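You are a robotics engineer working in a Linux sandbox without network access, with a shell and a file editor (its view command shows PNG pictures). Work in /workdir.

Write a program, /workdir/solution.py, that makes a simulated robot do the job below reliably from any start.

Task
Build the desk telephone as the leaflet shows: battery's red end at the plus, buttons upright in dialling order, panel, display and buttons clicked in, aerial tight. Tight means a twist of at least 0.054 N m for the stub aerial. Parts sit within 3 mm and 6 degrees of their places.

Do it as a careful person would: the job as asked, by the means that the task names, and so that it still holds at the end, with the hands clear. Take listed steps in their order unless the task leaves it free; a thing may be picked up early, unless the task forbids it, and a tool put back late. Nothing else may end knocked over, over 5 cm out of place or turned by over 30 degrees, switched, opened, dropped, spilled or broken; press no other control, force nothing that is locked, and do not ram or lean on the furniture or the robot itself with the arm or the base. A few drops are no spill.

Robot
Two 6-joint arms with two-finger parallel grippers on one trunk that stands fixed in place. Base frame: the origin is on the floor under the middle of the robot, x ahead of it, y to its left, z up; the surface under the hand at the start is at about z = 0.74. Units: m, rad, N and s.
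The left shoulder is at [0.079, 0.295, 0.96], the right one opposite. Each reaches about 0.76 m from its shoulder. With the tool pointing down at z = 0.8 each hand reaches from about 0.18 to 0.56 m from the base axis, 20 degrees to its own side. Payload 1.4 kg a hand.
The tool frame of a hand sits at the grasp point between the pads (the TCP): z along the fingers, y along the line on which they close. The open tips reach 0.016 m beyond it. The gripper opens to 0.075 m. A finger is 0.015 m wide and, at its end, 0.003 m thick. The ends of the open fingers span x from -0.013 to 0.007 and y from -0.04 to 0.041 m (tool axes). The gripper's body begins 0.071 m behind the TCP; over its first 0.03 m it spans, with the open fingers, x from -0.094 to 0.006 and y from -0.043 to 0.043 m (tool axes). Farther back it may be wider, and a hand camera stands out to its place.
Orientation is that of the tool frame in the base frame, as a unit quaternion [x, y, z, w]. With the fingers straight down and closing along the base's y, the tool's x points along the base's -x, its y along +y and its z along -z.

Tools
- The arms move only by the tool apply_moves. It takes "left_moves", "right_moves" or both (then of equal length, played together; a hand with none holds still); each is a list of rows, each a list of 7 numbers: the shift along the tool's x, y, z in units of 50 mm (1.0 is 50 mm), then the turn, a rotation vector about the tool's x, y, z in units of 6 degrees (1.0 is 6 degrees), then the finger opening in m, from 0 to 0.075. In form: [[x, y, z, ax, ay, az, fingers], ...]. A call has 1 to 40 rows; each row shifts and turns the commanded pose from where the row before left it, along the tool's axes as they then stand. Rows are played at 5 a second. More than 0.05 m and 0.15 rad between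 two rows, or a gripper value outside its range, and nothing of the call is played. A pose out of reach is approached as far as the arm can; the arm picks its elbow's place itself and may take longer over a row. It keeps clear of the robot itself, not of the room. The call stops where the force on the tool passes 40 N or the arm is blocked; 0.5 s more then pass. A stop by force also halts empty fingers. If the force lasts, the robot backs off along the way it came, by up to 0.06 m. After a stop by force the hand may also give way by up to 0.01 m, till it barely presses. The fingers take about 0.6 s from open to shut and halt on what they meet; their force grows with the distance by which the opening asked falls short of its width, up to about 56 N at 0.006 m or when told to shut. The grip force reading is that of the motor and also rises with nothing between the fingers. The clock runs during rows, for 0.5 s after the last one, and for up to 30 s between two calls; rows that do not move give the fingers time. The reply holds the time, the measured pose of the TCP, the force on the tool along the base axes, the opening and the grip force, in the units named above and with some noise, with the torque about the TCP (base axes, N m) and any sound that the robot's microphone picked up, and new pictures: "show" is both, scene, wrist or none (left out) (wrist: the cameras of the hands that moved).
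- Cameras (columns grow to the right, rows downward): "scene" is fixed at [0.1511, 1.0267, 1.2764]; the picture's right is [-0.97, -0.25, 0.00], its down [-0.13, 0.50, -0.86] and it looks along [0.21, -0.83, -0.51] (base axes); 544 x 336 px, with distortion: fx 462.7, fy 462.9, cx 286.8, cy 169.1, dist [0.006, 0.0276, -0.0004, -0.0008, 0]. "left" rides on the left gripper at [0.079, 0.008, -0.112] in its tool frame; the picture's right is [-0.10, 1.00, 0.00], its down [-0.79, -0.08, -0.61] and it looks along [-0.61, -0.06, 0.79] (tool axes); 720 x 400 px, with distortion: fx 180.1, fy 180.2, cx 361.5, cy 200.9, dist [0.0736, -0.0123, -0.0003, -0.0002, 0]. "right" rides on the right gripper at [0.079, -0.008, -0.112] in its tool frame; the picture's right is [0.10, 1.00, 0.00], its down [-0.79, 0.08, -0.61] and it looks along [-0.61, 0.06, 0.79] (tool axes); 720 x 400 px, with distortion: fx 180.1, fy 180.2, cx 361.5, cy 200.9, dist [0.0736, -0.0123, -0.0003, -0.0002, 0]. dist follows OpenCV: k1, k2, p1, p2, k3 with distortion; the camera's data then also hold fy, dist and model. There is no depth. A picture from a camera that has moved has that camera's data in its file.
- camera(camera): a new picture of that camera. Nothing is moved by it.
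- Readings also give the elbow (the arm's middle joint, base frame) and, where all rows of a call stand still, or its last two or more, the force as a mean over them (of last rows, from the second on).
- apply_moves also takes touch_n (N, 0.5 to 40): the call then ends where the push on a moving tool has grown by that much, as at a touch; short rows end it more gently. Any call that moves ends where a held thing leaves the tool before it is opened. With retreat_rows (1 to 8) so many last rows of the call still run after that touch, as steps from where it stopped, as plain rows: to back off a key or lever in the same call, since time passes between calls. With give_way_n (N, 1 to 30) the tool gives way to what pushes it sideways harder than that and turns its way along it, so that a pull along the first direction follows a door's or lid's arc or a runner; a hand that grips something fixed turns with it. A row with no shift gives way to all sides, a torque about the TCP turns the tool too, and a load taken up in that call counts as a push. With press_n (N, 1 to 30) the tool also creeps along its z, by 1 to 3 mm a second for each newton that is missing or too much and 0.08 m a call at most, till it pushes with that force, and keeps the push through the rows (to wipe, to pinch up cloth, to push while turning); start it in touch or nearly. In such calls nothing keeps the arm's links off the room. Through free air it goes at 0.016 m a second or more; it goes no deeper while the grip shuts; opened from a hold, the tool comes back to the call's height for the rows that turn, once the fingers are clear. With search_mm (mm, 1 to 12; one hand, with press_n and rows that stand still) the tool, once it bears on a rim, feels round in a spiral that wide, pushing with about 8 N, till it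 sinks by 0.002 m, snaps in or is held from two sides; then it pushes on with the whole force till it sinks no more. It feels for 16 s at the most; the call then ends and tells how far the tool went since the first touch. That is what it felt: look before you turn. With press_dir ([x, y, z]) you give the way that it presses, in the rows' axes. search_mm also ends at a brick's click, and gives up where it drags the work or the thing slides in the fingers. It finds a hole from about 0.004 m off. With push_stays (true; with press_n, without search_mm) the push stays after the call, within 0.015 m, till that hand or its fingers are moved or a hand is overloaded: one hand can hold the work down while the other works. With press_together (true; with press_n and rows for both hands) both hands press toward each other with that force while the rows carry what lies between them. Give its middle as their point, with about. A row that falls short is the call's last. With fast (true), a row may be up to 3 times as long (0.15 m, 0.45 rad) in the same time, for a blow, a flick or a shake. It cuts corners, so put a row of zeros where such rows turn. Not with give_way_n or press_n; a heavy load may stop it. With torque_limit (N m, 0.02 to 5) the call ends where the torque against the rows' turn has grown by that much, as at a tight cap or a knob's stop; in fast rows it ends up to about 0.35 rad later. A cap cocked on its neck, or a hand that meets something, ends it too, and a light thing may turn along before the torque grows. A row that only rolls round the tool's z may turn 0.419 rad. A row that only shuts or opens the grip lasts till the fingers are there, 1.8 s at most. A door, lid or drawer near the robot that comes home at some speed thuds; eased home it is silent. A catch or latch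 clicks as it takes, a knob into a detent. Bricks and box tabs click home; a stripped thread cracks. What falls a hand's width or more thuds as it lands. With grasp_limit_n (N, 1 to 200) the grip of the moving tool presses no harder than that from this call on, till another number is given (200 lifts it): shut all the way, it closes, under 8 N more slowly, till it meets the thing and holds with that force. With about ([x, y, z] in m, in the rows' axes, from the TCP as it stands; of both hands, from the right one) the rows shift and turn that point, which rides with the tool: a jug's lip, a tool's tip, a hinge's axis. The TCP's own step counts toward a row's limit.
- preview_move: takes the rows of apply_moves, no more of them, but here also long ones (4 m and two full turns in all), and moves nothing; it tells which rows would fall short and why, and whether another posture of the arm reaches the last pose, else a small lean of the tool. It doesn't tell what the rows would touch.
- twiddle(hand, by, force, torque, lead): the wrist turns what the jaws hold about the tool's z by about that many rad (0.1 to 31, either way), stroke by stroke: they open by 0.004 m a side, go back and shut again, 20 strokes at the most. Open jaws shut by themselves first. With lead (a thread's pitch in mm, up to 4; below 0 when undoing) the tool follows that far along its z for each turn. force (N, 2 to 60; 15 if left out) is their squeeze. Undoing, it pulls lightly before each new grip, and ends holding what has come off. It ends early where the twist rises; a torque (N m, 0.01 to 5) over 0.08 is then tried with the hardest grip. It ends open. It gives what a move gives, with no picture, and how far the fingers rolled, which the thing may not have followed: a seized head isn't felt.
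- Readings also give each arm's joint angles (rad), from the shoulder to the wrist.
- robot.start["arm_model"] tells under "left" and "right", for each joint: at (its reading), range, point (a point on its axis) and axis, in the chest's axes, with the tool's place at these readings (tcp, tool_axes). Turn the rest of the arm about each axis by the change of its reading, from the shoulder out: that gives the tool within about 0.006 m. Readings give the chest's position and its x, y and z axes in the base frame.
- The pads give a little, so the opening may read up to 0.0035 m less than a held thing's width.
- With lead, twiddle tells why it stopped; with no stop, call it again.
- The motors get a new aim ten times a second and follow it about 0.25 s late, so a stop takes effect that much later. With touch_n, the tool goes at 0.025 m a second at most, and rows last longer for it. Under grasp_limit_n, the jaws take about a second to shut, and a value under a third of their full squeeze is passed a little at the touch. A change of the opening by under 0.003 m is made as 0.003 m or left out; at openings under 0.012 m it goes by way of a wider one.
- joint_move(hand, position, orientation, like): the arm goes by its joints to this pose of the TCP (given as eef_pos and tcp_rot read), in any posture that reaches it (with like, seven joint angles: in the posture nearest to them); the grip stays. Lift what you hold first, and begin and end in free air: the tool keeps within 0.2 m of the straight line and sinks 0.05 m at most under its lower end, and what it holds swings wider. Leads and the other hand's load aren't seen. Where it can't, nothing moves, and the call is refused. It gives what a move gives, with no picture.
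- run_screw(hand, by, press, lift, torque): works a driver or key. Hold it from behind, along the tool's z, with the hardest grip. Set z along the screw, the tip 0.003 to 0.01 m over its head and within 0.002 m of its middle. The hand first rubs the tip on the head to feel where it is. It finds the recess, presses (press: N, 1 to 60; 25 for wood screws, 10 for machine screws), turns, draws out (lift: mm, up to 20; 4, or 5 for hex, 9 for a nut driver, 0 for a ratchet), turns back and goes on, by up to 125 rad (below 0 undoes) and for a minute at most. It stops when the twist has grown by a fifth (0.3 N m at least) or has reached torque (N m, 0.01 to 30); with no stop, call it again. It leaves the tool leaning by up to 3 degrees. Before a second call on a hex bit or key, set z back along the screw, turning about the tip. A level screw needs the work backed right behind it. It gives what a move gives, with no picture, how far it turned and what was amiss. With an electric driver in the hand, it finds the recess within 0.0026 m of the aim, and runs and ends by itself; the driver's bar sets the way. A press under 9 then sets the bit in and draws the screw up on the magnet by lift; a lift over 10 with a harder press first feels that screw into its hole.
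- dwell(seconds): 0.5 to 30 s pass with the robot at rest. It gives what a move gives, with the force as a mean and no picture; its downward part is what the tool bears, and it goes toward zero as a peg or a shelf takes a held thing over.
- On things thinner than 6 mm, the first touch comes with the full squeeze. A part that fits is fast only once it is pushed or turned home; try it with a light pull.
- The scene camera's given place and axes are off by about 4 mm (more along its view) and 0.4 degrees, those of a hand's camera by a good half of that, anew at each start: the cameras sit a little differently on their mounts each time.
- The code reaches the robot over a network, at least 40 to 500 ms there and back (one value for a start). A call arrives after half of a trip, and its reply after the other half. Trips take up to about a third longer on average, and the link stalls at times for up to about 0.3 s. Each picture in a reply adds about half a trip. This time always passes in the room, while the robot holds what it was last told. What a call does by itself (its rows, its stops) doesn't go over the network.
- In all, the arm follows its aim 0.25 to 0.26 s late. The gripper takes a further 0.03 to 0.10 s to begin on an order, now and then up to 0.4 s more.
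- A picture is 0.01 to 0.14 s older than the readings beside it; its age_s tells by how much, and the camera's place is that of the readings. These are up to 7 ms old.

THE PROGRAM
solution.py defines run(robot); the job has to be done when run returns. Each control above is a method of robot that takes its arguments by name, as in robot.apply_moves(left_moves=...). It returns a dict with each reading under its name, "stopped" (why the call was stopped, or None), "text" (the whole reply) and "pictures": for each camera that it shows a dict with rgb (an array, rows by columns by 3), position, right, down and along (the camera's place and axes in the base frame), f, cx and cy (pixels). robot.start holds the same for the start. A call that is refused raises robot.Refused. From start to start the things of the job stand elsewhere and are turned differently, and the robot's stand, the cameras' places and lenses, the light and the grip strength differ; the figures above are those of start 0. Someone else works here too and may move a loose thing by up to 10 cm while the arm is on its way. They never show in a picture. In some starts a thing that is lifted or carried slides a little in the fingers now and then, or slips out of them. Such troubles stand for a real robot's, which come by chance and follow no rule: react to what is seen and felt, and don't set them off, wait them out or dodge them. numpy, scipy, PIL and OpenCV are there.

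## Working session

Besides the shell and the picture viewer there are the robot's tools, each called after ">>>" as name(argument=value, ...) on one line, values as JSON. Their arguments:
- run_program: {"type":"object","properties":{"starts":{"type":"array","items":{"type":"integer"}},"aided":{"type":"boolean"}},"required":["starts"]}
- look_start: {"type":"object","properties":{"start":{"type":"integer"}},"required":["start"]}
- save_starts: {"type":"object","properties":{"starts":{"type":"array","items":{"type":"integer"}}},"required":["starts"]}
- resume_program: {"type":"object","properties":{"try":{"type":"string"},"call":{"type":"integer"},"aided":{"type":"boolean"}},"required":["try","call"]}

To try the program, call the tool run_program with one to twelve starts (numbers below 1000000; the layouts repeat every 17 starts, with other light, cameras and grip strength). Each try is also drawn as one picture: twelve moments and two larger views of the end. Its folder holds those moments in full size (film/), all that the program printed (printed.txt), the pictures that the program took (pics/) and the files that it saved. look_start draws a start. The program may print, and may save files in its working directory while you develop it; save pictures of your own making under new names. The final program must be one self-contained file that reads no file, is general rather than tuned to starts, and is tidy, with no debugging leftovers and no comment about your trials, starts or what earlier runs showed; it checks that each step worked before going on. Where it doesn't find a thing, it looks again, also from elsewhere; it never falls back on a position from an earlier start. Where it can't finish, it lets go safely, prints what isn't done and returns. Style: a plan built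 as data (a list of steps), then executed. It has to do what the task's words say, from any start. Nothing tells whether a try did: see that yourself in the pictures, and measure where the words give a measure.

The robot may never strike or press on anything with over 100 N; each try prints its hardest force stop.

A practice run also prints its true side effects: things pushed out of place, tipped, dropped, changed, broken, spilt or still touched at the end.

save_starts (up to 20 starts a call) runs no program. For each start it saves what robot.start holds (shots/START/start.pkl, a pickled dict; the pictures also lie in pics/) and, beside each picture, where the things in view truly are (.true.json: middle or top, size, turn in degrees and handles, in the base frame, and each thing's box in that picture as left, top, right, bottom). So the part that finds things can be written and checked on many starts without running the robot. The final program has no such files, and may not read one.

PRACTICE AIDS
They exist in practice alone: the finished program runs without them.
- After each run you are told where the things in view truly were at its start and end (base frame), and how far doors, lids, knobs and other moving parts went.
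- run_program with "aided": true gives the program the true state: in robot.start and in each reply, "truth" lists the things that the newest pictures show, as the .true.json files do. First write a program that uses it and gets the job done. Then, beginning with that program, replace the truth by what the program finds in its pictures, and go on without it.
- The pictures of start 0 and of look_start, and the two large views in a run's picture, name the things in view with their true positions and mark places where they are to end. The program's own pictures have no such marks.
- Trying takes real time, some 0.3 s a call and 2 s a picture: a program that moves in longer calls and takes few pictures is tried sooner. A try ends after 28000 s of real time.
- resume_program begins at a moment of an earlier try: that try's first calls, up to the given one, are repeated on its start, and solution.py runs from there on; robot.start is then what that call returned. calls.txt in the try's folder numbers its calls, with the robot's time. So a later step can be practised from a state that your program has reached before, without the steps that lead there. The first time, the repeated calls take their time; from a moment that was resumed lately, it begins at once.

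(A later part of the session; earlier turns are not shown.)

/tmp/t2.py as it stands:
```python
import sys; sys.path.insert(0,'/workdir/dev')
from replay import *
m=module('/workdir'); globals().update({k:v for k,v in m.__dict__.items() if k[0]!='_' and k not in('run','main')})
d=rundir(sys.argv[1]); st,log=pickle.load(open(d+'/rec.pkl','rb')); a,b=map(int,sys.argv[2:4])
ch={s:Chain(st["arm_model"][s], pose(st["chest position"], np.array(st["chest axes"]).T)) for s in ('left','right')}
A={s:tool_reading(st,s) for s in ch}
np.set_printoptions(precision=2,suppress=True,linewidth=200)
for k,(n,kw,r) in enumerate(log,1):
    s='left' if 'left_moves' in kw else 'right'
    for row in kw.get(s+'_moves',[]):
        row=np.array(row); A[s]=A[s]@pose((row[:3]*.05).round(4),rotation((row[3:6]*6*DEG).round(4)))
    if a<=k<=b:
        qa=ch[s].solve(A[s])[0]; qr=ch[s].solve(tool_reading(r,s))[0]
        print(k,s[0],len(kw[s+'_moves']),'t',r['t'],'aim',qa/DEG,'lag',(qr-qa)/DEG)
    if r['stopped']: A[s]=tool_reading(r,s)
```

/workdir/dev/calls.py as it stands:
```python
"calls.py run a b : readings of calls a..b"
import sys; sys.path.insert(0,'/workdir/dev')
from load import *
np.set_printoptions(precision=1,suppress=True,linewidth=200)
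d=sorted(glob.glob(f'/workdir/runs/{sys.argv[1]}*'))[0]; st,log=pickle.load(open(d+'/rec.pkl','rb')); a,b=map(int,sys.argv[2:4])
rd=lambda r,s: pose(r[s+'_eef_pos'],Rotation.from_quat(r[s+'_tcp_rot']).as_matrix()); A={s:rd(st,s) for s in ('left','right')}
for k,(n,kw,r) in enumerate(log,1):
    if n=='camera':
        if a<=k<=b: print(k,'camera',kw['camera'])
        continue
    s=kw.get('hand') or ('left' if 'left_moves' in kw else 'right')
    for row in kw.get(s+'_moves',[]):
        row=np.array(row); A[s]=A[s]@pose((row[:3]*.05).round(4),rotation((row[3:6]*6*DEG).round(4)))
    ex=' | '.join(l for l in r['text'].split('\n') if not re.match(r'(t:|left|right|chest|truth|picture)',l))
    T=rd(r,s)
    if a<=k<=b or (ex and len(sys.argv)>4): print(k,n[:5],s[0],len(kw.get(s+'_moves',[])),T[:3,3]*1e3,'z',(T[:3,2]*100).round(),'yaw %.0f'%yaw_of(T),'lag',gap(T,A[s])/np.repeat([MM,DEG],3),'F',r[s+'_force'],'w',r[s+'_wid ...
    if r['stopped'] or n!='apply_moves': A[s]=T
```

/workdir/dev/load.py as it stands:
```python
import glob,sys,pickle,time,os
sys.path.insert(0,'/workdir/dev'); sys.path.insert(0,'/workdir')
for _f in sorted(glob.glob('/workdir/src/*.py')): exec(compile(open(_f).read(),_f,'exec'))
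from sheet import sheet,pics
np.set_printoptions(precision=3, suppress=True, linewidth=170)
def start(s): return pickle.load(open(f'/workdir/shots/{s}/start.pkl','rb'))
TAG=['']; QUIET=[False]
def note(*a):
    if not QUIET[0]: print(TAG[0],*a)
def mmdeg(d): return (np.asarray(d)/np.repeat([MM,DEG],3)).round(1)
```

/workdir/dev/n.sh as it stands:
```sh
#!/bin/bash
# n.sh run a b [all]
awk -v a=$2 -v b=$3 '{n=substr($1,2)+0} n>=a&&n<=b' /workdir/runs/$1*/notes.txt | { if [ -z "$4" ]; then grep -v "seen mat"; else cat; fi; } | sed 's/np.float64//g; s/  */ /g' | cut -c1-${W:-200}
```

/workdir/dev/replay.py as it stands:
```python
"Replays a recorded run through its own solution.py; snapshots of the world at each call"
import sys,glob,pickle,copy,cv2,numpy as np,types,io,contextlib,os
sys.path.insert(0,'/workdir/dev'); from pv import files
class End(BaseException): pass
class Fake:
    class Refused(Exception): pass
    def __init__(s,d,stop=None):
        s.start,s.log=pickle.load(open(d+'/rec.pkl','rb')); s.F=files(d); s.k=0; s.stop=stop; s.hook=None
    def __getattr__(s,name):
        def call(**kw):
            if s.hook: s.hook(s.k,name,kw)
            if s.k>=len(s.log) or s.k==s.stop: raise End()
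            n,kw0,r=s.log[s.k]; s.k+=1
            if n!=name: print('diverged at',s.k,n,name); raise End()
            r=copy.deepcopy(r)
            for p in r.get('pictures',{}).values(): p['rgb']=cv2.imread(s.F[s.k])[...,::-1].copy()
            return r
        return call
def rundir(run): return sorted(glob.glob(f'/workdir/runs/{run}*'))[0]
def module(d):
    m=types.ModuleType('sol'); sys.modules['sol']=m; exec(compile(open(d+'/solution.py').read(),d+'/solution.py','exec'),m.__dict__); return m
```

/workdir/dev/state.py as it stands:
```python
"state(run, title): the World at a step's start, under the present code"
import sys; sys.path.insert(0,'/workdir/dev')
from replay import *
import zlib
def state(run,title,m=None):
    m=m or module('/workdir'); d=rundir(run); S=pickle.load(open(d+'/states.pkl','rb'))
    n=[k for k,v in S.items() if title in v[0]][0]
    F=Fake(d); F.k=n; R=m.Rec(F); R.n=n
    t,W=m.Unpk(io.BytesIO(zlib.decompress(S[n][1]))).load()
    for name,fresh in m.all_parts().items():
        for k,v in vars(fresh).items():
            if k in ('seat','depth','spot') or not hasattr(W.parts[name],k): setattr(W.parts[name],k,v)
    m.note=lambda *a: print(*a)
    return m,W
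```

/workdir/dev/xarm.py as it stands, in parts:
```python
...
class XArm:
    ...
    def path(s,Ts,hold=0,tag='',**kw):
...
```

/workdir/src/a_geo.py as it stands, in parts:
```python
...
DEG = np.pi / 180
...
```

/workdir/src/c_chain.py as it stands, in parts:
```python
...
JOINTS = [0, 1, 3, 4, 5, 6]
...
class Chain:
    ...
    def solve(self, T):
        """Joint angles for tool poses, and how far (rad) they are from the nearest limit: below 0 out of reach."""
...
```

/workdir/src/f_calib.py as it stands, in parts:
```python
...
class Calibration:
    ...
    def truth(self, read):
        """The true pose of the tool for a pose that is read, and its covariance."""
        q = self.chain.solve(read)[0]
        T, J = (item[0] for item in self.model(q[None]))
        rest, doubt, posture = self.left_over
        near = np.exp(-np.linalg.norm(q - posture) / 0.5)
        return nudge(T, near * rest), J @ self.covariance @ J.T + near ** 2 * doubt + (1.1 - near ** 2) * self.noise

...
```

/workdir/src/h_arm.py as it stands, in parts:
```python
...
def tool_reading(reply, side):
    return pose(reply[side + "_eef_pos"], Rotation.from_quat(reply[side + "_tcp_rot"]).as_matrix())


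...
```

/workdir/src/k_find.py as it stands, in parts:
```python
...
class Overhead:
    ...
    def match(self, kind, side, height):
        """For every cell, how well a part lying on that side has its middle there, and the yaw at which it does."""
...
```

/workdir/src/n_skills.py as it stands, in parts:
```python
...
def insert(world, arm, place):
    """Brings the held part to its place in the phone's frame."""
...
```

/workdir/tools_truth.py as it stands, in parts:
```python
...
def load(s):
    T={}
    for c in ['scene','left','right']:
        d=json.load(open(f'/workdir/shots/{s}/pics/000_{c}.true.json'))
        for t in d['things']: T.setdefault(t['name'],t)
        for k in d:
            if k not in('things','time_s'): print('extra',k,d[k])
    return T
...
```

```bash
cd /workdir; dev/n.sh 034_start115 112 270 | grep -v " press " | cut -c1-150
```

```text
#113 grip [-0.3 -1. 0.1 0.1 0.3 0.1] w 39.2 sup 0.51 [ 0. -0.1 0.2 0.2 -0. 0.3] sz 0.34
#116 held 0.52 -> 0.52 [ 0.1 -0. 0.1 -0. 0.1 -0. ] 0.00
#116 sight off [-3.6 1. 15.3 0.6 0.9 0.7] push -2.46
#118 held 0.50 -> 0.51 [ 0.2 -0.1 -0. 0. 0.1 -0.1] 0.00
#118 sight off [-1.3 -1.9 10.9 -0.2 0.2 0.1] push -1.6
#121 settled in 3 [ 0.4 -0. 1. -0.5 -0.1 -0.2]
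#122 kin [ 0.7 2.1 1.6 0.2 -0.3 -0.3] 
#125 held 0.37 -> 0.51 [ 0.7 -0. -0.1 0.1 1.7 -0.2] 0.17
#125 sight off [ 0.4 2.5 1.9 0.3 -0.6 -0.5] push 9.71
#132 done panel 0.52 [-0.2 3.5 1.3 2.3 -0.4 0.2] []
#134 done panel 0.51 [-0. 3.9 1.4 2.4 -0.5 0. ] []
#136 done panel 0.50 [-0.2 3.8 1.3 2.3 -0.3 -0. ] []
#136 TROUBLE fit the panel the panel has not stayed in its seat
#140 check panel 0.53 [-0.03 -0.5 -0.21]
#140 hop panel 0.00 None [0 0]
#142 take panel left lean 2 sup 0.51 [-0. 0.6 0. -0.1 0.1 -0.1]
#146 grip [ 0.1 -0.5 0.4 0.1 0.2 -0.3] w 39.2 sup 0.50 [ 0.4 -0.1 -0.3 -0. 0. -0.1] sz 0.39
#149 held 0.51 -> 0.52 [ 0. -0. 0. -0. -0. 0.] 0.00
#149 sight off [-3.7 1.1 16.6 0.7 0.7 0.2] push -2.34
#151 held 0.50 -> 0.51 [ 0.1 -0. -0.1 0. -0.1 0. ] 0.00
#151 sight off [ 0.7 -1.9 12.9 -0.3 -0.1 0.1] push -0.03
#153 settled in 2 [ 0.5 0. -0.1 -0.4 -0.4 0.1]
#154 kin [ 0.6 1.9 1.7 0.1 -0.4 -0.1] 
#156 held 0.41 -> 0.50 [ 0.5 -0. -0.3 0.1 1.4 -0. ] 0.09
#156 sight off [ 0.5 2.7 2.1 -0.1 -0.4 -0.3] push 7.21
#163 done panel 0.52 [-0.4 3.6 1.2 2.3 -0.5 0.1] []
#165 done panel 0.44 [-0.2 1.4 1.5 2.3 -0.3 0.2] []
#190 TROUBLE fit the panel the panel does not click in
#192 hop panel 0.00 None [0 0]
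#194 take panel left lean 3 sup 0.51 [ 0.4 0.4 -0.1 0. -0.1 -0. ]
#198 grip [ 0.1 -0.3 0.2 -0. -0.4 0.2] w 39.2 sup 0.50 [-0.1 -0.1 0.3 0.3 0.1 0.4] sz 0.38
#201 held 0.51 -> 0.51 [ 0.2 -0. -0.2 0.1 -0.1 0. ] 0.00
#201 sight off [-4.5 1.1 17.3 0.6 0.7 0.2] push -2.47
#203 held 0.50 -> 0.51 [ 0.2 -0.1 -0.2 0.1 -0.1 0. ] 0.00
#203 sight off [ 1.2 -2.5 12.2 -0.3 -0.4 0.1] push -0.27
#204 settled in 1 [ 0.5 -0.1 0.7 -0.3 -0.4 0.1]
#205 kin [ 0.7 1.4 1.8 0.1 -0.5 -0.2] 
#207 held 0.36 -> 0.52 [ 0.9 -0. -0.5 0.1 2.1 -0.1] 0.23
#207 sight off [ 0.4 2.6 1.1 0.1 -0.4 -0.4] push 6.94
#214 done panel 0.52 [-0.1 3.5 1.2 2.3 -0.4 0.1] []
#216 done panel 0.50 [-0.2 4.2 1.2 2.1 -0.5 0.1] []
#218 done panel 0.51 [-0.2 4.1 1.4 2.3 -0.3 -0. ] []
#218 TROUBLE fit the panel the panel has not stayed in its seat
#220 hop panel 0.00 None [0 0]
#222 take panel left lean 2 sup 0.51 [-0.1 -0.4 -0.2 -0. -0.2 0. ]
#227 grip [ 0.4 0.2 0.1 -0. 0.1 0.1] w 39.2 sup 0.49 [ 0.2 -0. -0.3 -0. 0. 0. ] sz 0.37
#230 held 0.51 -> 0.52 [ 0.2 -0.1 -0.2 0.1 -0.1 0. ] 0.00
#230 sight off [-3.6 1.5 17.2 0.5 1. -0.1] push -2.22
#232 held 0.50 -> 0.50 [ 0.2 -0.1 -0.1 0.1 -0.1 0. ] 0.00
#232 sight off [-0.5 0.7 12.6 -0.6 0.2 -0.1] push -0.79
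#235 settled in 3 [-0.2 -0.5 0.8 -0.4 0.3 -0.1]
#236 kin [ 0. 1.8 0.8 0.1 0.2 -0.2] 
#238 held 0.51 -> 0.52 [ 0.2 -0.1 -0.2 0.1 -0.1 -0. ] 0.00
#238 sight off [ 0.6 0.8 0.8 0.6 -0.4 -0.2] push 8.65
#246 done panel 0.51 [ 0.8 0.3 0.5 0.1 -0.3 -0. ] []
#256 STEP fit the display
#256 hop display 1.67 12 [0 0]
#259 take display right lean 10 sup 0.83 [-0.3 -0.5 -0.2 -0.1 0.1 -0.2]
#264 grip [-0.4 -0.5 0.4 0.3 0.2 0.2] w 30.8 sup 0.83 [-0.2 -0. -0.1 0.2 -0.3 0.1] sz 0.56
#267 held 0.85 -> 0.85 [-0.1 -0.1 0.1 0.2 -0.1 -0.1] 0.00
#269 put z -0.1 2.07 tilt 1
```

```bash
cd /workdir; cd dev; python calls.py 034_start118 662 668 | cut -c1-520;  python calls.py 034_start121 640 643 | cut -c1-520; python calls.py 034_start121 696 699 | cut -c1-520; python calls.py 034_start120 36 40 | cut -c1-400; cd ..; dev/n.sh 034_start120 32 60 | cut -c1-150
```

```text
662 apply r 3 [ 450.1 -273.9  763.8] z [-32. -31. -89.] yaw -140 lag [12.7  5.  -8.7  1.2 -3.4  0.1] F [-7.4, -1.1, 0.4] w 0.0478 
663 apply r 4 [ 451.7 -274.   762.8] z [-32. -31. -90.] yaw -140 lag [14.3  4.9 -9.7  1.2 -3.6  0.1] F [1.3, 2.2, 2.7] w 0.0187 
664 apply r 1 [ 451.7 -274.1  762.9] z [-32. -31. -90.] yaw -140 lag [14.3  4.8 -9.6  1.1 -3.7  0.2] F [0.9, 1.1, 1.9] w 0.0187 
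665 apply r 1 [ 456.3 -273.4  779.7] z [-29. -31. -91.] yaw -140 lag [ 15.4   5.5 -16.1   1.6  -4.7  -0.3] F [4.0, 0.3, -3.7] w 0.0187 
666 apply r 23 [ 457.9 -273.8  803.7] z [-26. -30. -92.] yaw -141 lag [   4.7 -426.8   -1.2  -43.    47.1   12.4] F [5.1, 1.4, -2.8] w 0.0187 
667 apply r 1 [ 455.4 -274.9  812.1] z [-26. -30. -92.] yaw -141 lag [  20.4 -414.8   -3.8  -43.1   47.1   12.7] F [0.7, 0.3, -3.0] w 0.0187 
668 apply r 22 [ 439.2 -321.4  804.2] z [-15.  48. -86.] yaw 101 lag [ -18.  -443.5   23.6  -44.6   51.4   14.7] F [-4.3, 2.1, 0.7] w 0.0187 
640 apply r 1 [392.9  21.2 821.4] z [ 16.   1. -99.] yaw -167 lag [ 0.7  2.2 -4.2  0.3 -0.3  0.1] F [-0.1, 1.1, -1.5] w 0.0209 
641 apply r 1 [390.3  18.5 822.6] z [ 15.  -0. -99.] yaw -167 lag [-1.9 -0.5 -3.  -0.3  0.3  0.1] F [-0.8, -0.6, -2.0] w 0.0209 
642 apply r 16 [ 398.4 -261.1  842.2] z [-44.  -1. -90.] yaw 168 lag [19.  38.8 38.  -3.8 -7.1  5.2] F [0.7, 0.9, 0.8] w 0.0479 
643 apply r 3 [ 396.  -261.1  842.8] z [-45.  -1. -89.] yaw 168 lag [16.6 38.8 38.6 -3.2 -6.5  5.5] F [2.0, 0.3, 0.4] w 0.0559 
696 apply r 1 [ 547.7 -375.1  790.1] z [-16. -61. -78.] yaw 78 lag [30.1 52.8 23.5 -3.8 -6.7  5.6] F [-0.5, -0.2, -2.7] w 0.0121 
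697 apply r 40 [ 492.  -377.   918.1] z [-15. -60. -78.] yaw 77 lag [ 204.2 -153.   -68.2  -32.2   96.1   93.6] F [4.7, -0.3, 0.5] w 0.0121 
698 apply r 9 [ 489.1 -378.8  917.9] z [-16. -60. -78.] yaw 79 lag [ 147.5 -168.4   91.2  -31.9   93.9   88.5] F [3.6, 0.6, -0.2] w 0.0121 
699 apply r 1 [ 488.7 -378.6  921.9] z [-15. -60. -78.] yaw 79 lag [ 166.9 -183.5   93.6  -32.3   93.7   88.5] F [5.9, 1.0, 0.1] w 0.0121 
36 apply l 4 [427.9  84.4 769.3] z [ -5. -18. -98.] yaw -89 lag [-0.   0.4  1.5  0.3 -0.1 -0.3] F [-1.1, 0.4, 2.7] w 0.0029 
37 apply l 1 [427.9  84.4 769.3] z [ -5. -18. -98.] yaw -89 lag [-0.   0.4  1.5  0.3 -0.1 -0.3] F [-1.3, 1.3, 2.5] w 0.0029 
38 apply l 1 [427.3  83.8 791.1] z [ -5. -18. -98.] yaw -89 lag [-0.9 -0.6 -3.2 -0.1  0.1 -0.2] F [-0.4, 0.5, -1.9] w 0.0043 
39 apply l 20 [427.8  83.9 797.8] z [ -5. -18. -98.] yaw -89 lag [ -28.2 -116.7    3.3    4.5    0.3   89.7] F [0.7, 0.2, -1.1] w 0.0 stopped in row 1 (left hand): the held thing left the tool; the commanded pose is now the measured one
40 apply l 3 [427.6  83.9 797.8] z [ -5. -18. -98.] yaw -89 lag [-0.2  0.   0.   0.2  0.2 -0. ] F [-3.0, 1.6, 0.0] w 0.008 
#33 take base left lean 9 sup 0.78 [-0.1 -0.2 -0. 0. -0. 0.1]
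#37 grip [ 0.2 -0.2 -0.4 -0.1 -0. 0.1] w 2.9 sup 0.80 [ 0.3 0. -0. 0. 0. 0.2] sz 0.56
#39 TROUBLE set the base in place the left arm was held up: stopped in row 1 (left hand): the held thing left the tool; the commanded pose is now the 
#49 base 0.42/0.59 0.20/0.17 0.13/0.18 0.12/0.13
#49 bench 167 now inf best [0.7 0.96 1.35]
#49 choice 2 [0.46 0.11] 180 1.46 1.75 ((4.660745775593108), np.int64(2))
#49 choice 11 [0.48 0.1 ] 165 2.43 2.86 ((4.660745775593108), np.int64(2))
#49 choice 9 [0.48 0.08] -165 2.61 2.85 ((4.660745775593108), np.int64(2))
#49 choice 18 [0.49 0.07] 135 3.06 4.29 ((4.660745775593108), np.int64(2))
#49 choice 8 [0.48 0.08] 105 3.41 4.84 ((4.660745775593108), np.int64(2))
#49 choice 32 [0.49 0.1 ] 90 3.69 5.05 ((4.660745775593108), np.int64(2))
#49 choice 20 [0.49 0.07] -135 3.8 3.8 ((4.660745775593108), np.int64(2))
#51 take base left lean 9 sup 0.79 [-0.2 -0.3 -0.1 0. -0. -0. ]
#57 grip [-0.1 0.2 -0.5 0.1 0.4 0.3] w 2.7 sup 0.79 [ 0.2 -0.1 -0.3 0.2 0. 0.1] sz 0.47
#60 held 0.39 -> 0.79 [-0.4 0.2 1.2 -0.7 -0. -0.3] 1.05
```

```bash
cd /workdir; python - <<'E'
import pickle,re
for s,ks in ((118,(652,653,654,655,656,657,658,659,660,661,666)),(121,(642,697,698))):
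    st,log=pickle.load(open(f'runs/034_start{s}/rec.pkl','rb'))
    for k in ks:
        n,kw,r=log[k-1]; print(s,k,len(kw['right_moves']),'dt %.1f'%(r['t']-log[k-2][2]['t']),r['right_joint angles'],[l for l in r['text'].split('\n') if not re.match(r'(t:|left_|right_|chest)',l)], [x for x in r if x not in log[0][2]])
E
python /tmp/t2.py 034_start118 650 668; dev/n.sh 034_start118 645 680 | cut -c1-150
```

```text
650 l 3 t 1390.9 aim [24.45 63.78 48.66 68.05 91.   96.78] lag [ 0.03 -0.06 -0.52  0.6  -0.05  0.05]
651 l 4 t 1392.6 aim [24.45 63.9  48.93 67.66 91.   96.77] lag [ 0.03 -0.14 -0.56  0.72 -0.05  0.06]
652 l 4 t 1394.2 aim [24.46 64.01 49.15 67.33 91.   96.79] lag [ 0.04 -0.27 -0.44  0.69 -0.21  0.06]
653 l 1 t 1395.2 aim [24.46 64.01 49.15 67.33 91.   96.79] lag [ 0.04 -0.27 -0.44  0.69 -0.21  0.06]
654 l 3 t 1397.0 aim [24.47 63.92 48.98 67.59 90.92 96.8 ] lag [ 0.03 -0.15 -0.4   0.53 -0.13  0.05]
655 l 3 t 1398.6 aim [24.47 63.92 48.98 67.59 90.92 96.8 ] lag [-0.06 -0.28 -0.21 -0.91 -0.25  0.36]
656 l 1 t 1399.6 aim [24.41 62.2  42.34 74.57 90.68 97.11] lag [-0.04  0.44 -0.32 -1.31 -0.01  0.01]
657 l 1 t 1400.7 aim [24.41 62.2  42.34 74.57 90.68 97.11] lag [ 0.01  0.32 -0.41  0.08 -0.    0.07]
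658 l 16 t 1409.5 aim [-37.03   0.03  99.81  80.54  88.04  -9.66] lag [ 0.14 -0.32 -0.    0.35  0.39  1.02]
659 r 11 t 1412.5 aim [ 12.47  69.94  47.79  84.96 103.44 -25.53] lag [ 0.04  0.19 -0.44 -3.02 -0.67  0.11]
660 r 1 t 1413.6 aim [ 12.47  69.94  47.79  84.96 103.44 -25.53] lag [ 0.04  0.23 -0.51 -2.98 -0.67  0.11]
661 r 3 t 1415.3 aim [ 12.09  71.82  48.63  85.93 103.99 -25.4 ] lag [ 0.15  0.58 -0.71 -3.46 -0.6  -0.02]
662 r 3 t 1416.7 aim [ 12.03  72.92  48.48  85.31 103.88 -25.27] lag [ 0.18  0.52 -1.07 -3.02 -0.42 -0.16]
663 r 4 t 1418.5 aim [ 12.03  72.92  48.48  85.31 103.88 -25.27] lag [ 0.14  0.81 -1.56 -3.1  -0.34 -0.17]
664 r 1 t 1419.5 aim [ 12.03  72.92  48.48  85.31 103.88 -25.27] lag [ 0.18  0.8  -1.52 -3.1  -0.22 -0.15]
665 r 1 t 1421.0 aim [ 12.14  70.72  47.21  88.18 104.35 -25.51] lag [ 0.03  0.32  0.38 -5.63 -0.69  0.01]
666 r 23 t 1422.3 aim [50.11 57.33 66.03 17.58 99.15 20.6 ] lag [-37.95   9.42 -16.26  65.3    4.76 -46.1 ]
667 r 1 t 1423.4 aim [50.74 51.05 75.34 14.62 99.56 21.11] lag [-38.62  14.01 -24.16  68.51   4.39 -46.86]
668 r 22 t 1431.2 aim [ 38.13  78.69  98.33 -82.11  70.32 132.14] lag [-56.77 -24.35 -21.11 149.38  -4.27 -76.32]
#649 settled in 6 [-1.2 0.4 -1.4 -0.6 0.3 0.1]
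#650 kin [ 0. -0.1 4.2 -0.7 0. 0. ] 
#651 press 2.2 [-3.27, 1.32, 2.27] [511.3 59.5 796.6] 
#652 press 4.1 [4.57, -1.59, 6.71] [511. 59.1 795.4] heard: snap
#653 held 0.34 -> 0.87 [ -9.3 0. -7.3 0. -36.1 -0. ] 5.44
#653 sight off [ 1.8 7.4 10.2 33.6 -9.2 0.2] push 6.29
#657 done button * 0.88 [-0.4 0.3 0.5 3.1 0.6 0.8] ['snap']
#657 STEP fit button 0
#657 hop button 0 2.95 58 [72. 36.]
#660 MEND [-11.2 -4.7 7.3 -1.3 3.1 0.3]
#660 take button 0 right lean 27 sup 0.96 [-0.4 0.1 0.1 0.1 0.1 -0.6]
#664 grip [ 0.1 -0.4 2.2 -0.1 0. 0.2] w 18.7 sup 0.85 [ 0.7 -0. 0.5 0. 0. -0. ] sz 0.34
#666 TROUBLE fit button 0 the right arm was held up: out of reach
#667 MEND [ 2.6 0.9 16.6 -0. -0. -0.2]
#669 MEND [ 18.8 7.4 -14.8 1.4 -4.6 -0.9]
#669 held 0.78 -> 0.79 [-0.6 -0. 1. 0. 0.1 -0. ] 0.00
#671 put z -0.2 1.76 tilt 90
#674 lies 0.97 [ 0.5 -1.4 0. 0. -0.1 -0.7]
#676 hop button 0 2.67 58 [72. 36.]
#678 take button 0 right lean 30 sup 0.97 [-0. 0.1 0. 0.1 -0. 0.3]Traceback (most recent call last):
  File "<stdin>", line 5, in <module>
KeyError: 'right_moves'
```

```bash
cd /workdir; python - <<'E'
import pickle,re
for s,ks in ((118,(659,660,661,665,666,667,668)),(121,(642,694,695,696,697,698))):
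    st,log=pickle.load(open(f'runs/034_start{s}/rec.pkl','rb'))
    for k in ks:
        n,kw,r=log[k-1]; print(s,k,len(kw.get('right_moves',[])),'dt %.1f'%(r['t']-log[k-2][2]['t']),r['right_joint angles'],r['right_elbow'],[l for l in r['text'].split('\n') if not re.match(r'(t:|left_|right_|chest)',l)], [x for x in r if x not in log[0][2]])
print(st['arm_model']['right']['range'])
E
python /tmp/t2.py 034_start121 640 643;python /tmp/t2.py 034_start121 688 700; dev/n.sh 034_start121 640 705 | cut -c1-150
```

```text
118 659 11 dt 3.0 [0.218, 1.229, 0.0, 0.82, 1.435, 1.794, -0.443] [0.3219, -0.242, 1.049] ["right joints allow a turn about the tool's z of: [2.618, -1.571]"] []
118 660 1 dt 1.1 [0.218, 1.229, 0.0, 0.819, 1.435, 1.794, -0.443] [0.3219, -0.242, 1.049] ["right joints allow a turn about the tool's z of: [2.618, -1.571]"] []
118 661 3 dt 1.7 [0.215, 1.262, 0.0, 0.84, 1.436, 1.805, -0.443] [0.325, -0.242, 1.0399] ["right joints allow a turn about the tool's z of: [0.349, -1.571]"] []
118 665 1 dt 1.5 [0.213, 1.239, 0.0, 0.833, 1.438, 1.81, -0.445] [0.3239, -0.2431, 1.046] ["right joints allow a turn about the tool's z of: [0.0, -1.571]"] []
118 666 23 dt 1.3 [0.213, 1.166, 0.0, 0.867, 1.447, 1.812, -0.445] [0.3169, -0.245, 1.064] ['right hand out of reach, approached as far as the arm can: row 2 (row 2: joint 4 at its end (1 is at the shoulder); short by 0.03 m and 0.0 rad)', "right joints allow a turn about the tool's z of: [0.175, -1.571]"] ['right hand out of reach, approached as far as the arm can']
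118 667 1 dt 1.1 [0.211, 1.136, 0.0, 0.892, 1.45, 1.815, -0.45] [0.3139, -0.245, 1.071] ['right hand out of reach, approached as far as the arm can: row 1 (row 1: joint 4 at its end (1 is at the shoulder); short by 0.018 m and 0.0 rad)', "right joints allow a turn about the tool's z of: [0.175, -1.571]"] ['right hand out of reach, approached as far as the arm can']
118 668 22 dt 7.8 [-0.326, 0.949, 0.0, 1.349, 1.173, 1.152, 0.974] [0.2819, -0.3751, 1.1141] ["right joints allow a turn about the tool's z of: [1.047, -3.142]"] []
121 642 16 dt 9.0 [0.073, 0.988, 0.0, 1.089, 1.518, 1.553, 0.258] [0.3001, -0.2822, 1.105] ['right hand out of reach, approached as far as the arm can: row 10 (row 10: joint 4 at its end (1 is at the shoulder); short by 0.011 m and 0.035 rad)', "right joints allow a turn about the tool's z of: [1.745, -2.269]"] ['right hand out of reach, approached as far as the arm can']
121 694 4 dt 1.8 [-0.021, 1.293, 0.0, 0.663, 1.374, 2.227, 1.847] [0.334, -0.3049, 1.0319] ["right joints allow a turn about the tool's z of: [0.175, -0.175]"] ['left_mean force', 'right_mean force']
121 695 1 dt 1.1 [-0.021, 1.293, 0.0, 0.663, 1.374, 2.227, 1.847] [0.334, -0.3049, 1.0319] ["right joints allow a turn about the tool's z of: [0.175, -0.175]"] ['left_mean force', 'right_mean force']
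121 696 1 dt 1.4 [-0.016, 1.25, 0.0, 0.656, 1.431, 2.225, 1.847] [0.33, -0.304, 1.043] ["right joints allow a turn about the tool's z of: [0.175, -0.175]"] []
121 697 40 dt 1.7 [-0.023, 0.808, 0.0, 0.977, 1.532, 2.224, 1.834] [0.2709, -0.3051, 1.1421] ['right hand out of reach, approached as far as the arm can: row 4 (row 4: joint 4 at its end (1 is at the shoulder); short by 0.01 m and 0.017 rad)', "right joints allow a turn about the tool's z of: [0.175, 0.0]"] ['right hand out of reach, approached as far as the arm can']
121 698 9 dt 1.0 [-0.028, 0.805, 0.0, 0.984, 1.531, 2.222, 1.81] [0.27, -0.306, 1.1429] ['right hand out of reach, approached as far as the arm can: row 1 (row 1: joint 4 at its end (1 is at the shoulder); short by 0.006 m and 0.105 rad)', "right joints allow a turn about the tool's z of: [0.175, 0.0]"] ['right hand out of reach, approached as far as the arm can']
[[-2.58309, 3.01942], [-1.53589, 2.05949], [0.0, 0.0], [0.03491, 3.05433], [-1.53589, 1.53589], [0.03491, 3.10669], [-2.05949, 2.05949]]
640 r 1 t 1371.8 aim [43.3  50.87 65.86 56.64 96.1  30.29] lag [ 0.15  0.34  0.34 -1.08  0.03  0.02]
641 r 1 t 1372.8 aim [43.3  50.87 65.86 56.64 96.1  30.29] lag [ 0.11  0.21  0.34 -0.12 -0.02  0.02]
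642 r 16 t 1381.8 aim [-3.23 62.64 64.55 85.93 86.59 11.05] lag [ 7.39 -6.09 -2.12  1.04  2.32  3.82]
643 r 3 t 1383.4 aim [-3.23 62.64 64.55 85.93 86.59 11.05] lag [ 7.3  -6.18 -1.75  1.28  1.93  3.18]
688 r 1 t 1470.9 aim [ 42.86  46.25  69.26  68.91  83.   -55.68] lag [ 7.91  3.38 -1.38 -4.37  7.39  2.82]
689 r 35 t 1480.7 aim [ -8.23  75.34  33.51  86.53 124.99 101.19] lag [ 7.6  -6.06  5.62 -4.37  1.78  3.12]
690 r 1 t 1481.7 aim [ -8.23  75.34  33.51  86.53 124.99 101.19] lag [ 7.58 -5.75  5.02 -3.97  1.71  3.22]
691 r 3 t 1483.3 aim [ -8.49  78.62  31.73  85.42 125.8  102.83] lag [ 7.5  -6.5   6.19 -4.52  1.42  2.69]
692 r 8 t 1485.8 aim [ -8.64  79.37  30.36  85.94 125.83 102.65] lag [ 7.45 -5.24  3.5  -3.12  1.51  2.91]
693 r 3 t 1487.2 aim [ -8.42  78.53  36.01  81.35 125.93 103.09] lag [ 7.28 -4.89  2.76 -3.1   1.56  2.91]
694 r 4 t 1489.0 aim [ -8.42  78.53  36.01  81.35 125.93 103.09] lag [ 7.27 -4.66  2.39 -2.9   1.59  2.58]
695 r 1 t 1490.1 aim [ -8.42  78.53  36.01  81.35 125.93 103.09] lag [ 7.28 -4.37  1.85 -2.46  1.62  2.84]
696 r 1 t 1491.5 aim [ -8.34  76.39  33.56  86.19 124.88 102.59] lag [ 7.54 -4.9   4.22 -4.38  2.74  3.22]
697 r 40 t 1493.2 aim [ 57.66  -8.99 131.89  64.76 137.6  -76.66] lag [-58.91  55.3  -75.8   22.96 -10.17 181.77]
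698 r 9 t 1494.2 aim [ 48.75  22.63 143.91   9.56 137.74 -97.69] lag [-50.34  23.44 -87.37  78.12 -10.49 201.45]
699 r 1 t 1495.2 aim [ 54.66  23.27 141.86  17.49 137.8  -88.9 ] lag [-56.22  22.23 -85.26  70.31 -10.53 192.46]
700 r 11 t 1499.0 aim [  31.79   56.33   99.94   52.98  156.08 -127.23] lag [-39.27 -28.86  24.8  -54.38 -45.3  157.14]
#641 done button 0 0.96 [-0.2 -0.4 0.1 -0.8 0.2 -0.4] ['snap']
#641 STEP fit button #
#641 hop button # 2.88 58 [111. 43.]
#642 TROUBLE fit button # the right arm was held up: out of reach
#644 hop button # 2.88 58 [111. 43.]
#644 MEND [ 0.4 0.2 39.2 -0. -0.1 -0. ]
#646 take button # right lean 31 sup 0.92 [-0.1 0.3 0. 0.1 -0. -0.2]
#650 grip [-0.4 1.1 -1. 0. 0.1 0.2] w 18.9 sup 0.93 [ 0.1 -0. 0. -0. 0. 0. ] sz 0.36
#653 held 0.31 -> 0.60 [-0.8 -0. -1. -0. 0.1 0. ] 0.44
#655 put z 0.5 5.05 tilt 20
#659 lies 0.71 [-3.1 4.1 0.1 -0.5 -1. 1.5]
#661 study button # [18. 9.] 1 seen
#661 hop button # 0.00 None [30. 21.]
#663 take button # right lean 1 sup 0.90 [ 1. -0.8 -0. -1. -1.6 -0.7]
#668 grip [ 0.8 -0.1 0.8 0. 0.1 0.1] w 19.0 sup 0.69 [-0.4 -0. 0.1 -0. -0.1 -0. ] sz 0.24
#671 held 0.57 -> 0.63 [-0.8 -0. 0.6 0. -2.3 -0. ] 0.02
#671 sight off [-4.9 3.2 30.4 -0.1 0.1 -0.4] push -0.08
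#673 held 0.65 -> 0.72 [-0.7 0. 0.5 -0. -1.9 0. ] 0.02
#673 sight off [-0.4 2.4 13.8 0.1 0. 0.2] push 1.68
#678 settled in 5 [-0.7 -0.2 -0.5 0. 0.1 0.3]
#679 kin [0. 0.6 3.8 0.3 0. 0.3] 
#680 press 1.8 [-0.31, 0.17, 1.52] [359.9 18.1 799.8] 
#681 press 4.0 [-1.91, -1.73, 3.93] [360.3 17.4 797.8] 
#682 press 5.5 [-2.04, -2.19, 5.22] [360.1 17.5 797.4] 
#683 press 7.0 [-0.5, 0.41, 7.61] [360.4 17.2 796.8] heard: snap
#684 held 0.47 -> 0.74 [ 0.2 0. 2.5 -0. -33.4 0. ] 2.48
#684 sight off [-0.2 0.5 -3. 32.6 8.8 0.3] push 8.43
#688 done button # 0.96 [-0.2 0.4 -0.1 1.3 1.4 1.2] ['snap']
#688 STEP stand the aerial on its stud
#688 hop aerial 2.98 6 [0 0]
#690 take aerial right lean 36 sup 0.75 [-1.9 -0.4 -0.2 0.1 -0. -1.2]
#695 grip [ 0. -0.8 0.3 -0. -0.4 -0.2] w 12.1 sup 0.71 [-0.7 0. 0.2 -0. -0.2 0. ] sz 0.34
#698 TROUBLE stand the aerial on its stud the right arm was held up: out of reach
#699 MEND [ 0.5 -0.2 21. -0. 0.3 -0.2]
#701 held 0.70 -> 0.70 [-0. -0. 0. 0. 0.1 0. ] 0.00
#703 put z -1.0 3.05 tilt 92
```

```bash
cd /workdir; python - <<'E'
import pickle,re,glob
for s,ks in (('034_start120',(36,37,38,39,56,57,58,59,60)),('032_start104',(36,37,38,39))):
    st,log=pickle.load(open(f'runs/{s}/rec.pkl','rb'))
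    for k in ks:
        n,kw,r=log[k-1]; print(s,k,r['t'],r['left_width'],r['left_grip_force'],r['left_force'],r['left_eef_pos'],r.get('heard'))
E
cat > /tmp/t.py <<'E'
import sys,time; sys.path.insert(0,'/workdir/dev')
from state import *
for run,k in (('034_start118',665),('034_start121',697)):
    m,W=state(run,'aerial'); g=m.__dict__; globals().update({k:v for k,v in g.items() if k[0]!='_' and k not in('run','main')})
    st,log=pickle.load(open(rundir(run)+'/rec.pkl','rb')); arm=W.arms['right']; read=tool_reading(log[k-1][2],'right')
    print(arm.chain.solve(read)[0]/DEG, arm.chain.solve(arm.calibration.truth(read)[0])[0]/DEG)
E
python /tmp/t.py
```

```text
034_start120 36 122.4 0.0029 60.2 [-1.1, 0.4, 2.7] [0.4279, 0.0844, 0.7693] None
034_start120 37 123.5 0.0029 60.5 [-1.3, 1.3, 2.5] [0.4279, 0.0844, 0.7693] None
034_start120 38 125.0 0.0043 0.0 [-0.4, 0.5, -1.9] [0.4273, 0.0838, 0.7911] None
034_start120 39 126.0 0.0 45.1 [0.7, 0.2, -1.1] [0.4278, 0.0839, 0.7978] None
034_start120 56 184.0 0.0027 60.0 [-1.8, -0.9, 3.1] [0.4256, 0.0827, 0.7699] None
034_start120 57 185.1 0.0027 60.2 [-1.9, -0.5, 4.0] [0.4256, 0.0827, 0.7699] None
034_start120 58 186.6 0.0027 60.3 [0.3, -0.3, -5.0] [0.4217, 0.0835, 0.7893] None
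034_start120 59 191.5 0.0027 60.0 [2.2, -0.8, -2.2] [0.4566, 0.2015, 0.7939] None
034_start120 60 192.6 0.0027 59.9 [1.2, -1.4, -2.3] [0.4566, 0.2015, 0.7938] None
032_start104 36 114.9 0.0027 52.0 [-1.7, 2.2, 2.7] [0.3732, -0.0245, 0.7727] None
032_start104 37 115.8 0.0027 52.3 [-2.1, 2.6, 3.0] [0.3732, -0.0245, 0.7727] None
032_start104 38 117.0 0.0042 0.2 [0.6, -0.6, -1.9] [0.3729, -0.0259, 0.7929] None
032_start104 39 118.4 0.0 36.2 [0.5, 0.2, -0.5] [0.3623, -0.0228, 0.7931] None
[ 12.17  71.04  47.59  82.55 103.67 -25.5 ] [ 13.69  80.15  29.87  94.43 105.74 -27.37]
[ -1.24  46.31  56.1   87.73 127.44 105.11] [ -1.64  42.42  62.36  82.45 126.18 102.82]
```

```bash
cd /workdir; cat > /tmp/t.py <<'E'
import sys,time; sys.path.insert(0,'/workdir/dev')
from state import *
m=None
for run in ('034_start118','034_start121','034_start115','034_start116','034_start117','034_start120'):
    m,W=state(run,'aerial',m); g=m.__dict__; globals().update({k:v for k,v in g.items() if k[0]!='_' and k not in('run','main')})
    st,log=pickle.load(open(rundir(run)+'/rec.pkl','rb'))
    for s,arm in W.arms.items():
        c=arm.calibration; off=np.einsum('ja,ja->j',c.values[:36].reshape(6,6)[:,3:],arm.chain.axes)
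        Q=np.array([r[s+'_joint angles'] for _,_,r in log])[:,JOINTS]
        print(run[-3:],s,(off/DEG).round(1),c.values[42:].round(3),'max',(Q.max(0)/DEG)[3:].round(),'min',(Q.min(0)/DEG)[2:].round())
E
python /tmp/t.py; python - <<'E'
import pickle,glob
for d in sorted(glob.glob('/workdir/runs/03[234]*')):
    try: st,log=pickle.load(open(d+'/rec.pkl','rb'))
    except: continue
    for k,(n,kw,r) in enumerate(log,1):
        for x in r:
            if 'out of reach' in x: print(d[-12:],k,len(kw.get('left_moves') or kw['right_moves']),r[x.split()[0]+'_joint angles'],str(r[x])[:110])
E
```

```text
118 left [ 1.   0.1  0.2 -0.7  2.6  3.6] [0.   0.01 0.02 0.02 0.04 0.  ] max [ 81.  97. 101.] min [  40.   37.   69. -106.]
118 right [ 0.9  0.4 -0.   3.2  2.  -2.8] [0.   0.01 0.   0.07 0.08 0.  ] max [ 83. 141. 114.] min [  29.  -23.   48. -113.]
121 left [-0.  -0.   0.2  0.7  1.6  0.6] [ 0.    0.01  0.01  0.02  0.   -0.  ] max [80. 99. 92.] min [  41.   25.   75. -110.]
121 right [-0.1 -0.2 -0.3 -2.6 -1.1 -2.1] [0.   0.01 0.01 0.05 0.06 0.  ] max [ 88. 136. 115.] min [  34.  -24.   47. -104.]
115 left [-0.4 -0.3  0.1 -3.1 -2.3 -1.8] [ 0.    0.01  0.    0.02  0.02 -0.  ] max [ 84. 102. 105.] min [  53.   23.   67. -105.]
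115 right [ 0.2  0.5  0.1 -0.6 -0.1  0.7] [ 0.    0.    0.01  0.07  0.05 -0.  ] max [ 81. 129. 114.] min [  46.  -34.   51. -106.]
116 left [-0.1  1.5 -0.4  4.2 -0.7 -1.1] [ 0.    0.    0.    0.04  0.01 -0.  ] max [ 77. 110. 106.] min [  24.   20.   76. -100.]
116 right [ 0.   0.1 -0.1  2.2 -0.6 -0.1] [0.   0.   0.01 0.06 0.07 0.  ] max [ 82. 130. 108.] min [  55.  -46.   47. -103.]
117 left [-0.2  1.4 -0.6  0.1 -0.2  2.6] [ 0.    0.    0.02  0.02  0.04 -0.  ] max [ 81. 129. 106.] min [  19.  -15.   60. -104.]
117 right [-0.6  0.2 -0.1 -1.9 -0.6 -0.9] [ 0.    0.    0.02  0.04  0.05 -0.  ] max [ 83. 144.  84.] min [  42.  -20.   51. -102.]
120 left [ 0.5  0.5 -0.  -2.9  1.1  0.1] [ 0.    0.    0.01  0.05  0.05 -0.  ] max [ 83. 129. 113.] min [  45.   25.   58. -106.]
120 right [-0.5  0.7  0.3  2.2 -1.3  4.6] [0.   0.   0.01 0.06 0.06 0.  ] max [ 83. 146. 111.] min [  33.  -27.   47. -111.]
032_start103 301 18 [0.386, 1.065, 0.0, 0.963, 1.482, 1.363, 0.34] row 13 (row 13: joint 4 at its end (1 is at the shoulder); short by 0.005 m and 0.052 rad)
032_start103 770 9 [0.492, 1.168, 0.0, 0.368, 1.375, 1.576, 0.948] row 9 (row 9: joint 4 at its end (1 is at the shoulder); short by 0.005 m and 0.0 rad)
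032_start103 772 4 [0.494, 1.093, 0.0, 0.545, 1.442, 1.574, 0.946] row 2 (row 2: joint 4 at its end (1 is at the shoulder); short by 0.019 m and 0.105 rad)
032_start103 774 3 [0.497, 1.084, 0.0, 0.553, 1.445, 1.576, 0.941] row 3 (row 3: joint 4 at its end (1 is at the shoulder); short by 0.013 m and 0.0 rad)
032_start103 776 3 [0.497, 1.082, 0.0, 0.531, 1.438, 1.576, 0.941] row 3 (row 3: joint 4 at its end (1 is at the shoulder); short by 0.013 m and 0.0 rad)
032_start103 780 3 [0.496, 1.119, 0.0, 0.497, 1.429, 1.576, 0.937] row 3 (row 3: joint 4 at its end (1 is at the shoulder); short by 0.009 m and 0.0 rad)
032_start105 55 1 [0.281, 1.299, 0.0, 0.281, 1.41, 1.546, -0.091] row 1 (row 1: the arm can't take that pose from this posture; short by 0.009 m and 0.0 rad)
032_start107 984 8 [-0.188, -0.377, 0.0, 2.621, 0.585, 1.705, 0.41] row 6 (row 6: the arm would meet the robot's body; short by 0.004 m and 0.105 rad)
032_start107 988 33 [-0.134, -0.126, 0.0, 2.513, 0.696, 1.901, 0.396] row 12 (row 12: the arm would meet the robot's body; short by 0.003 m and 0.122 rad)
032_start107 1059 20 [-0.307, -0.387, 0.0, 2.639, 0.559, 1.625, -0.222] row 15 (row 15: the arm would meet the robot's body; short by 0.001 m and 0.052 rad)
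034_start117 919 2 [0.183, 1.292, 0.0, 0.333, 1.386, 1.049, -1.422] row 1 (row 1: the arm can't take that pose from this posture; short by 0.022 m and 0.0 rad)
034_start118 666 23 [0.213, 1.166, 0.0, 0.867, 1.447, 1.812, -0.445] row 2 (row 2: joint 4 at its end (1 is at the shoulder); short by 0.03 m and 0.0 rad)
034_start118 667 1 [0.211, 1.136, 0.0, 0.892, 1.45, 1.815, -0.45] row 1 (row 1: joint 4 at its end (1 is at the shoulder); short by 0.018 m and 0.0 rad)
034_start121 642 16 [0.073, 0.988, 0.0, 1.089, 1.518, 1.553, 0.258] row 10 (row 10: joint 4 at its end (1 is at the shoulder); short by 0.011 m and 0.035 rad)
034_start121 644 1 [0.07, 0.984, 0.0, 1.094, 1.525, 1.546, 0.248] row 1 (row 1: joint 4 at its end (1 is at the shoulder); short by 0.038 m and 0.017 rad)
034_start121 697 40 [-0.023, 0.808, 0.0, 0.977, 1.532, 2.224, 1.834] row 4 (row 4: joint 4 at its end (1 is at the shoulder); short by 0.01 m and 0.017 rad)
034_start121 698 9 [-0.028, 0.805, 0.0, 0.984, 1.531, 2.222, 1.81] row 1 (row 1: joint 4 at its end (1 is at the shoulder); short by 0.006 m and 0.105 rad)
034_start121 699 1 [-0.028, 0.792, 0.0, 0.99, 1.531, 2.22, 1.806] row 1 (row 1: joint 4 at its end (1 is at the shoulder); short by 0.021 m and 0.0 rad)
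```

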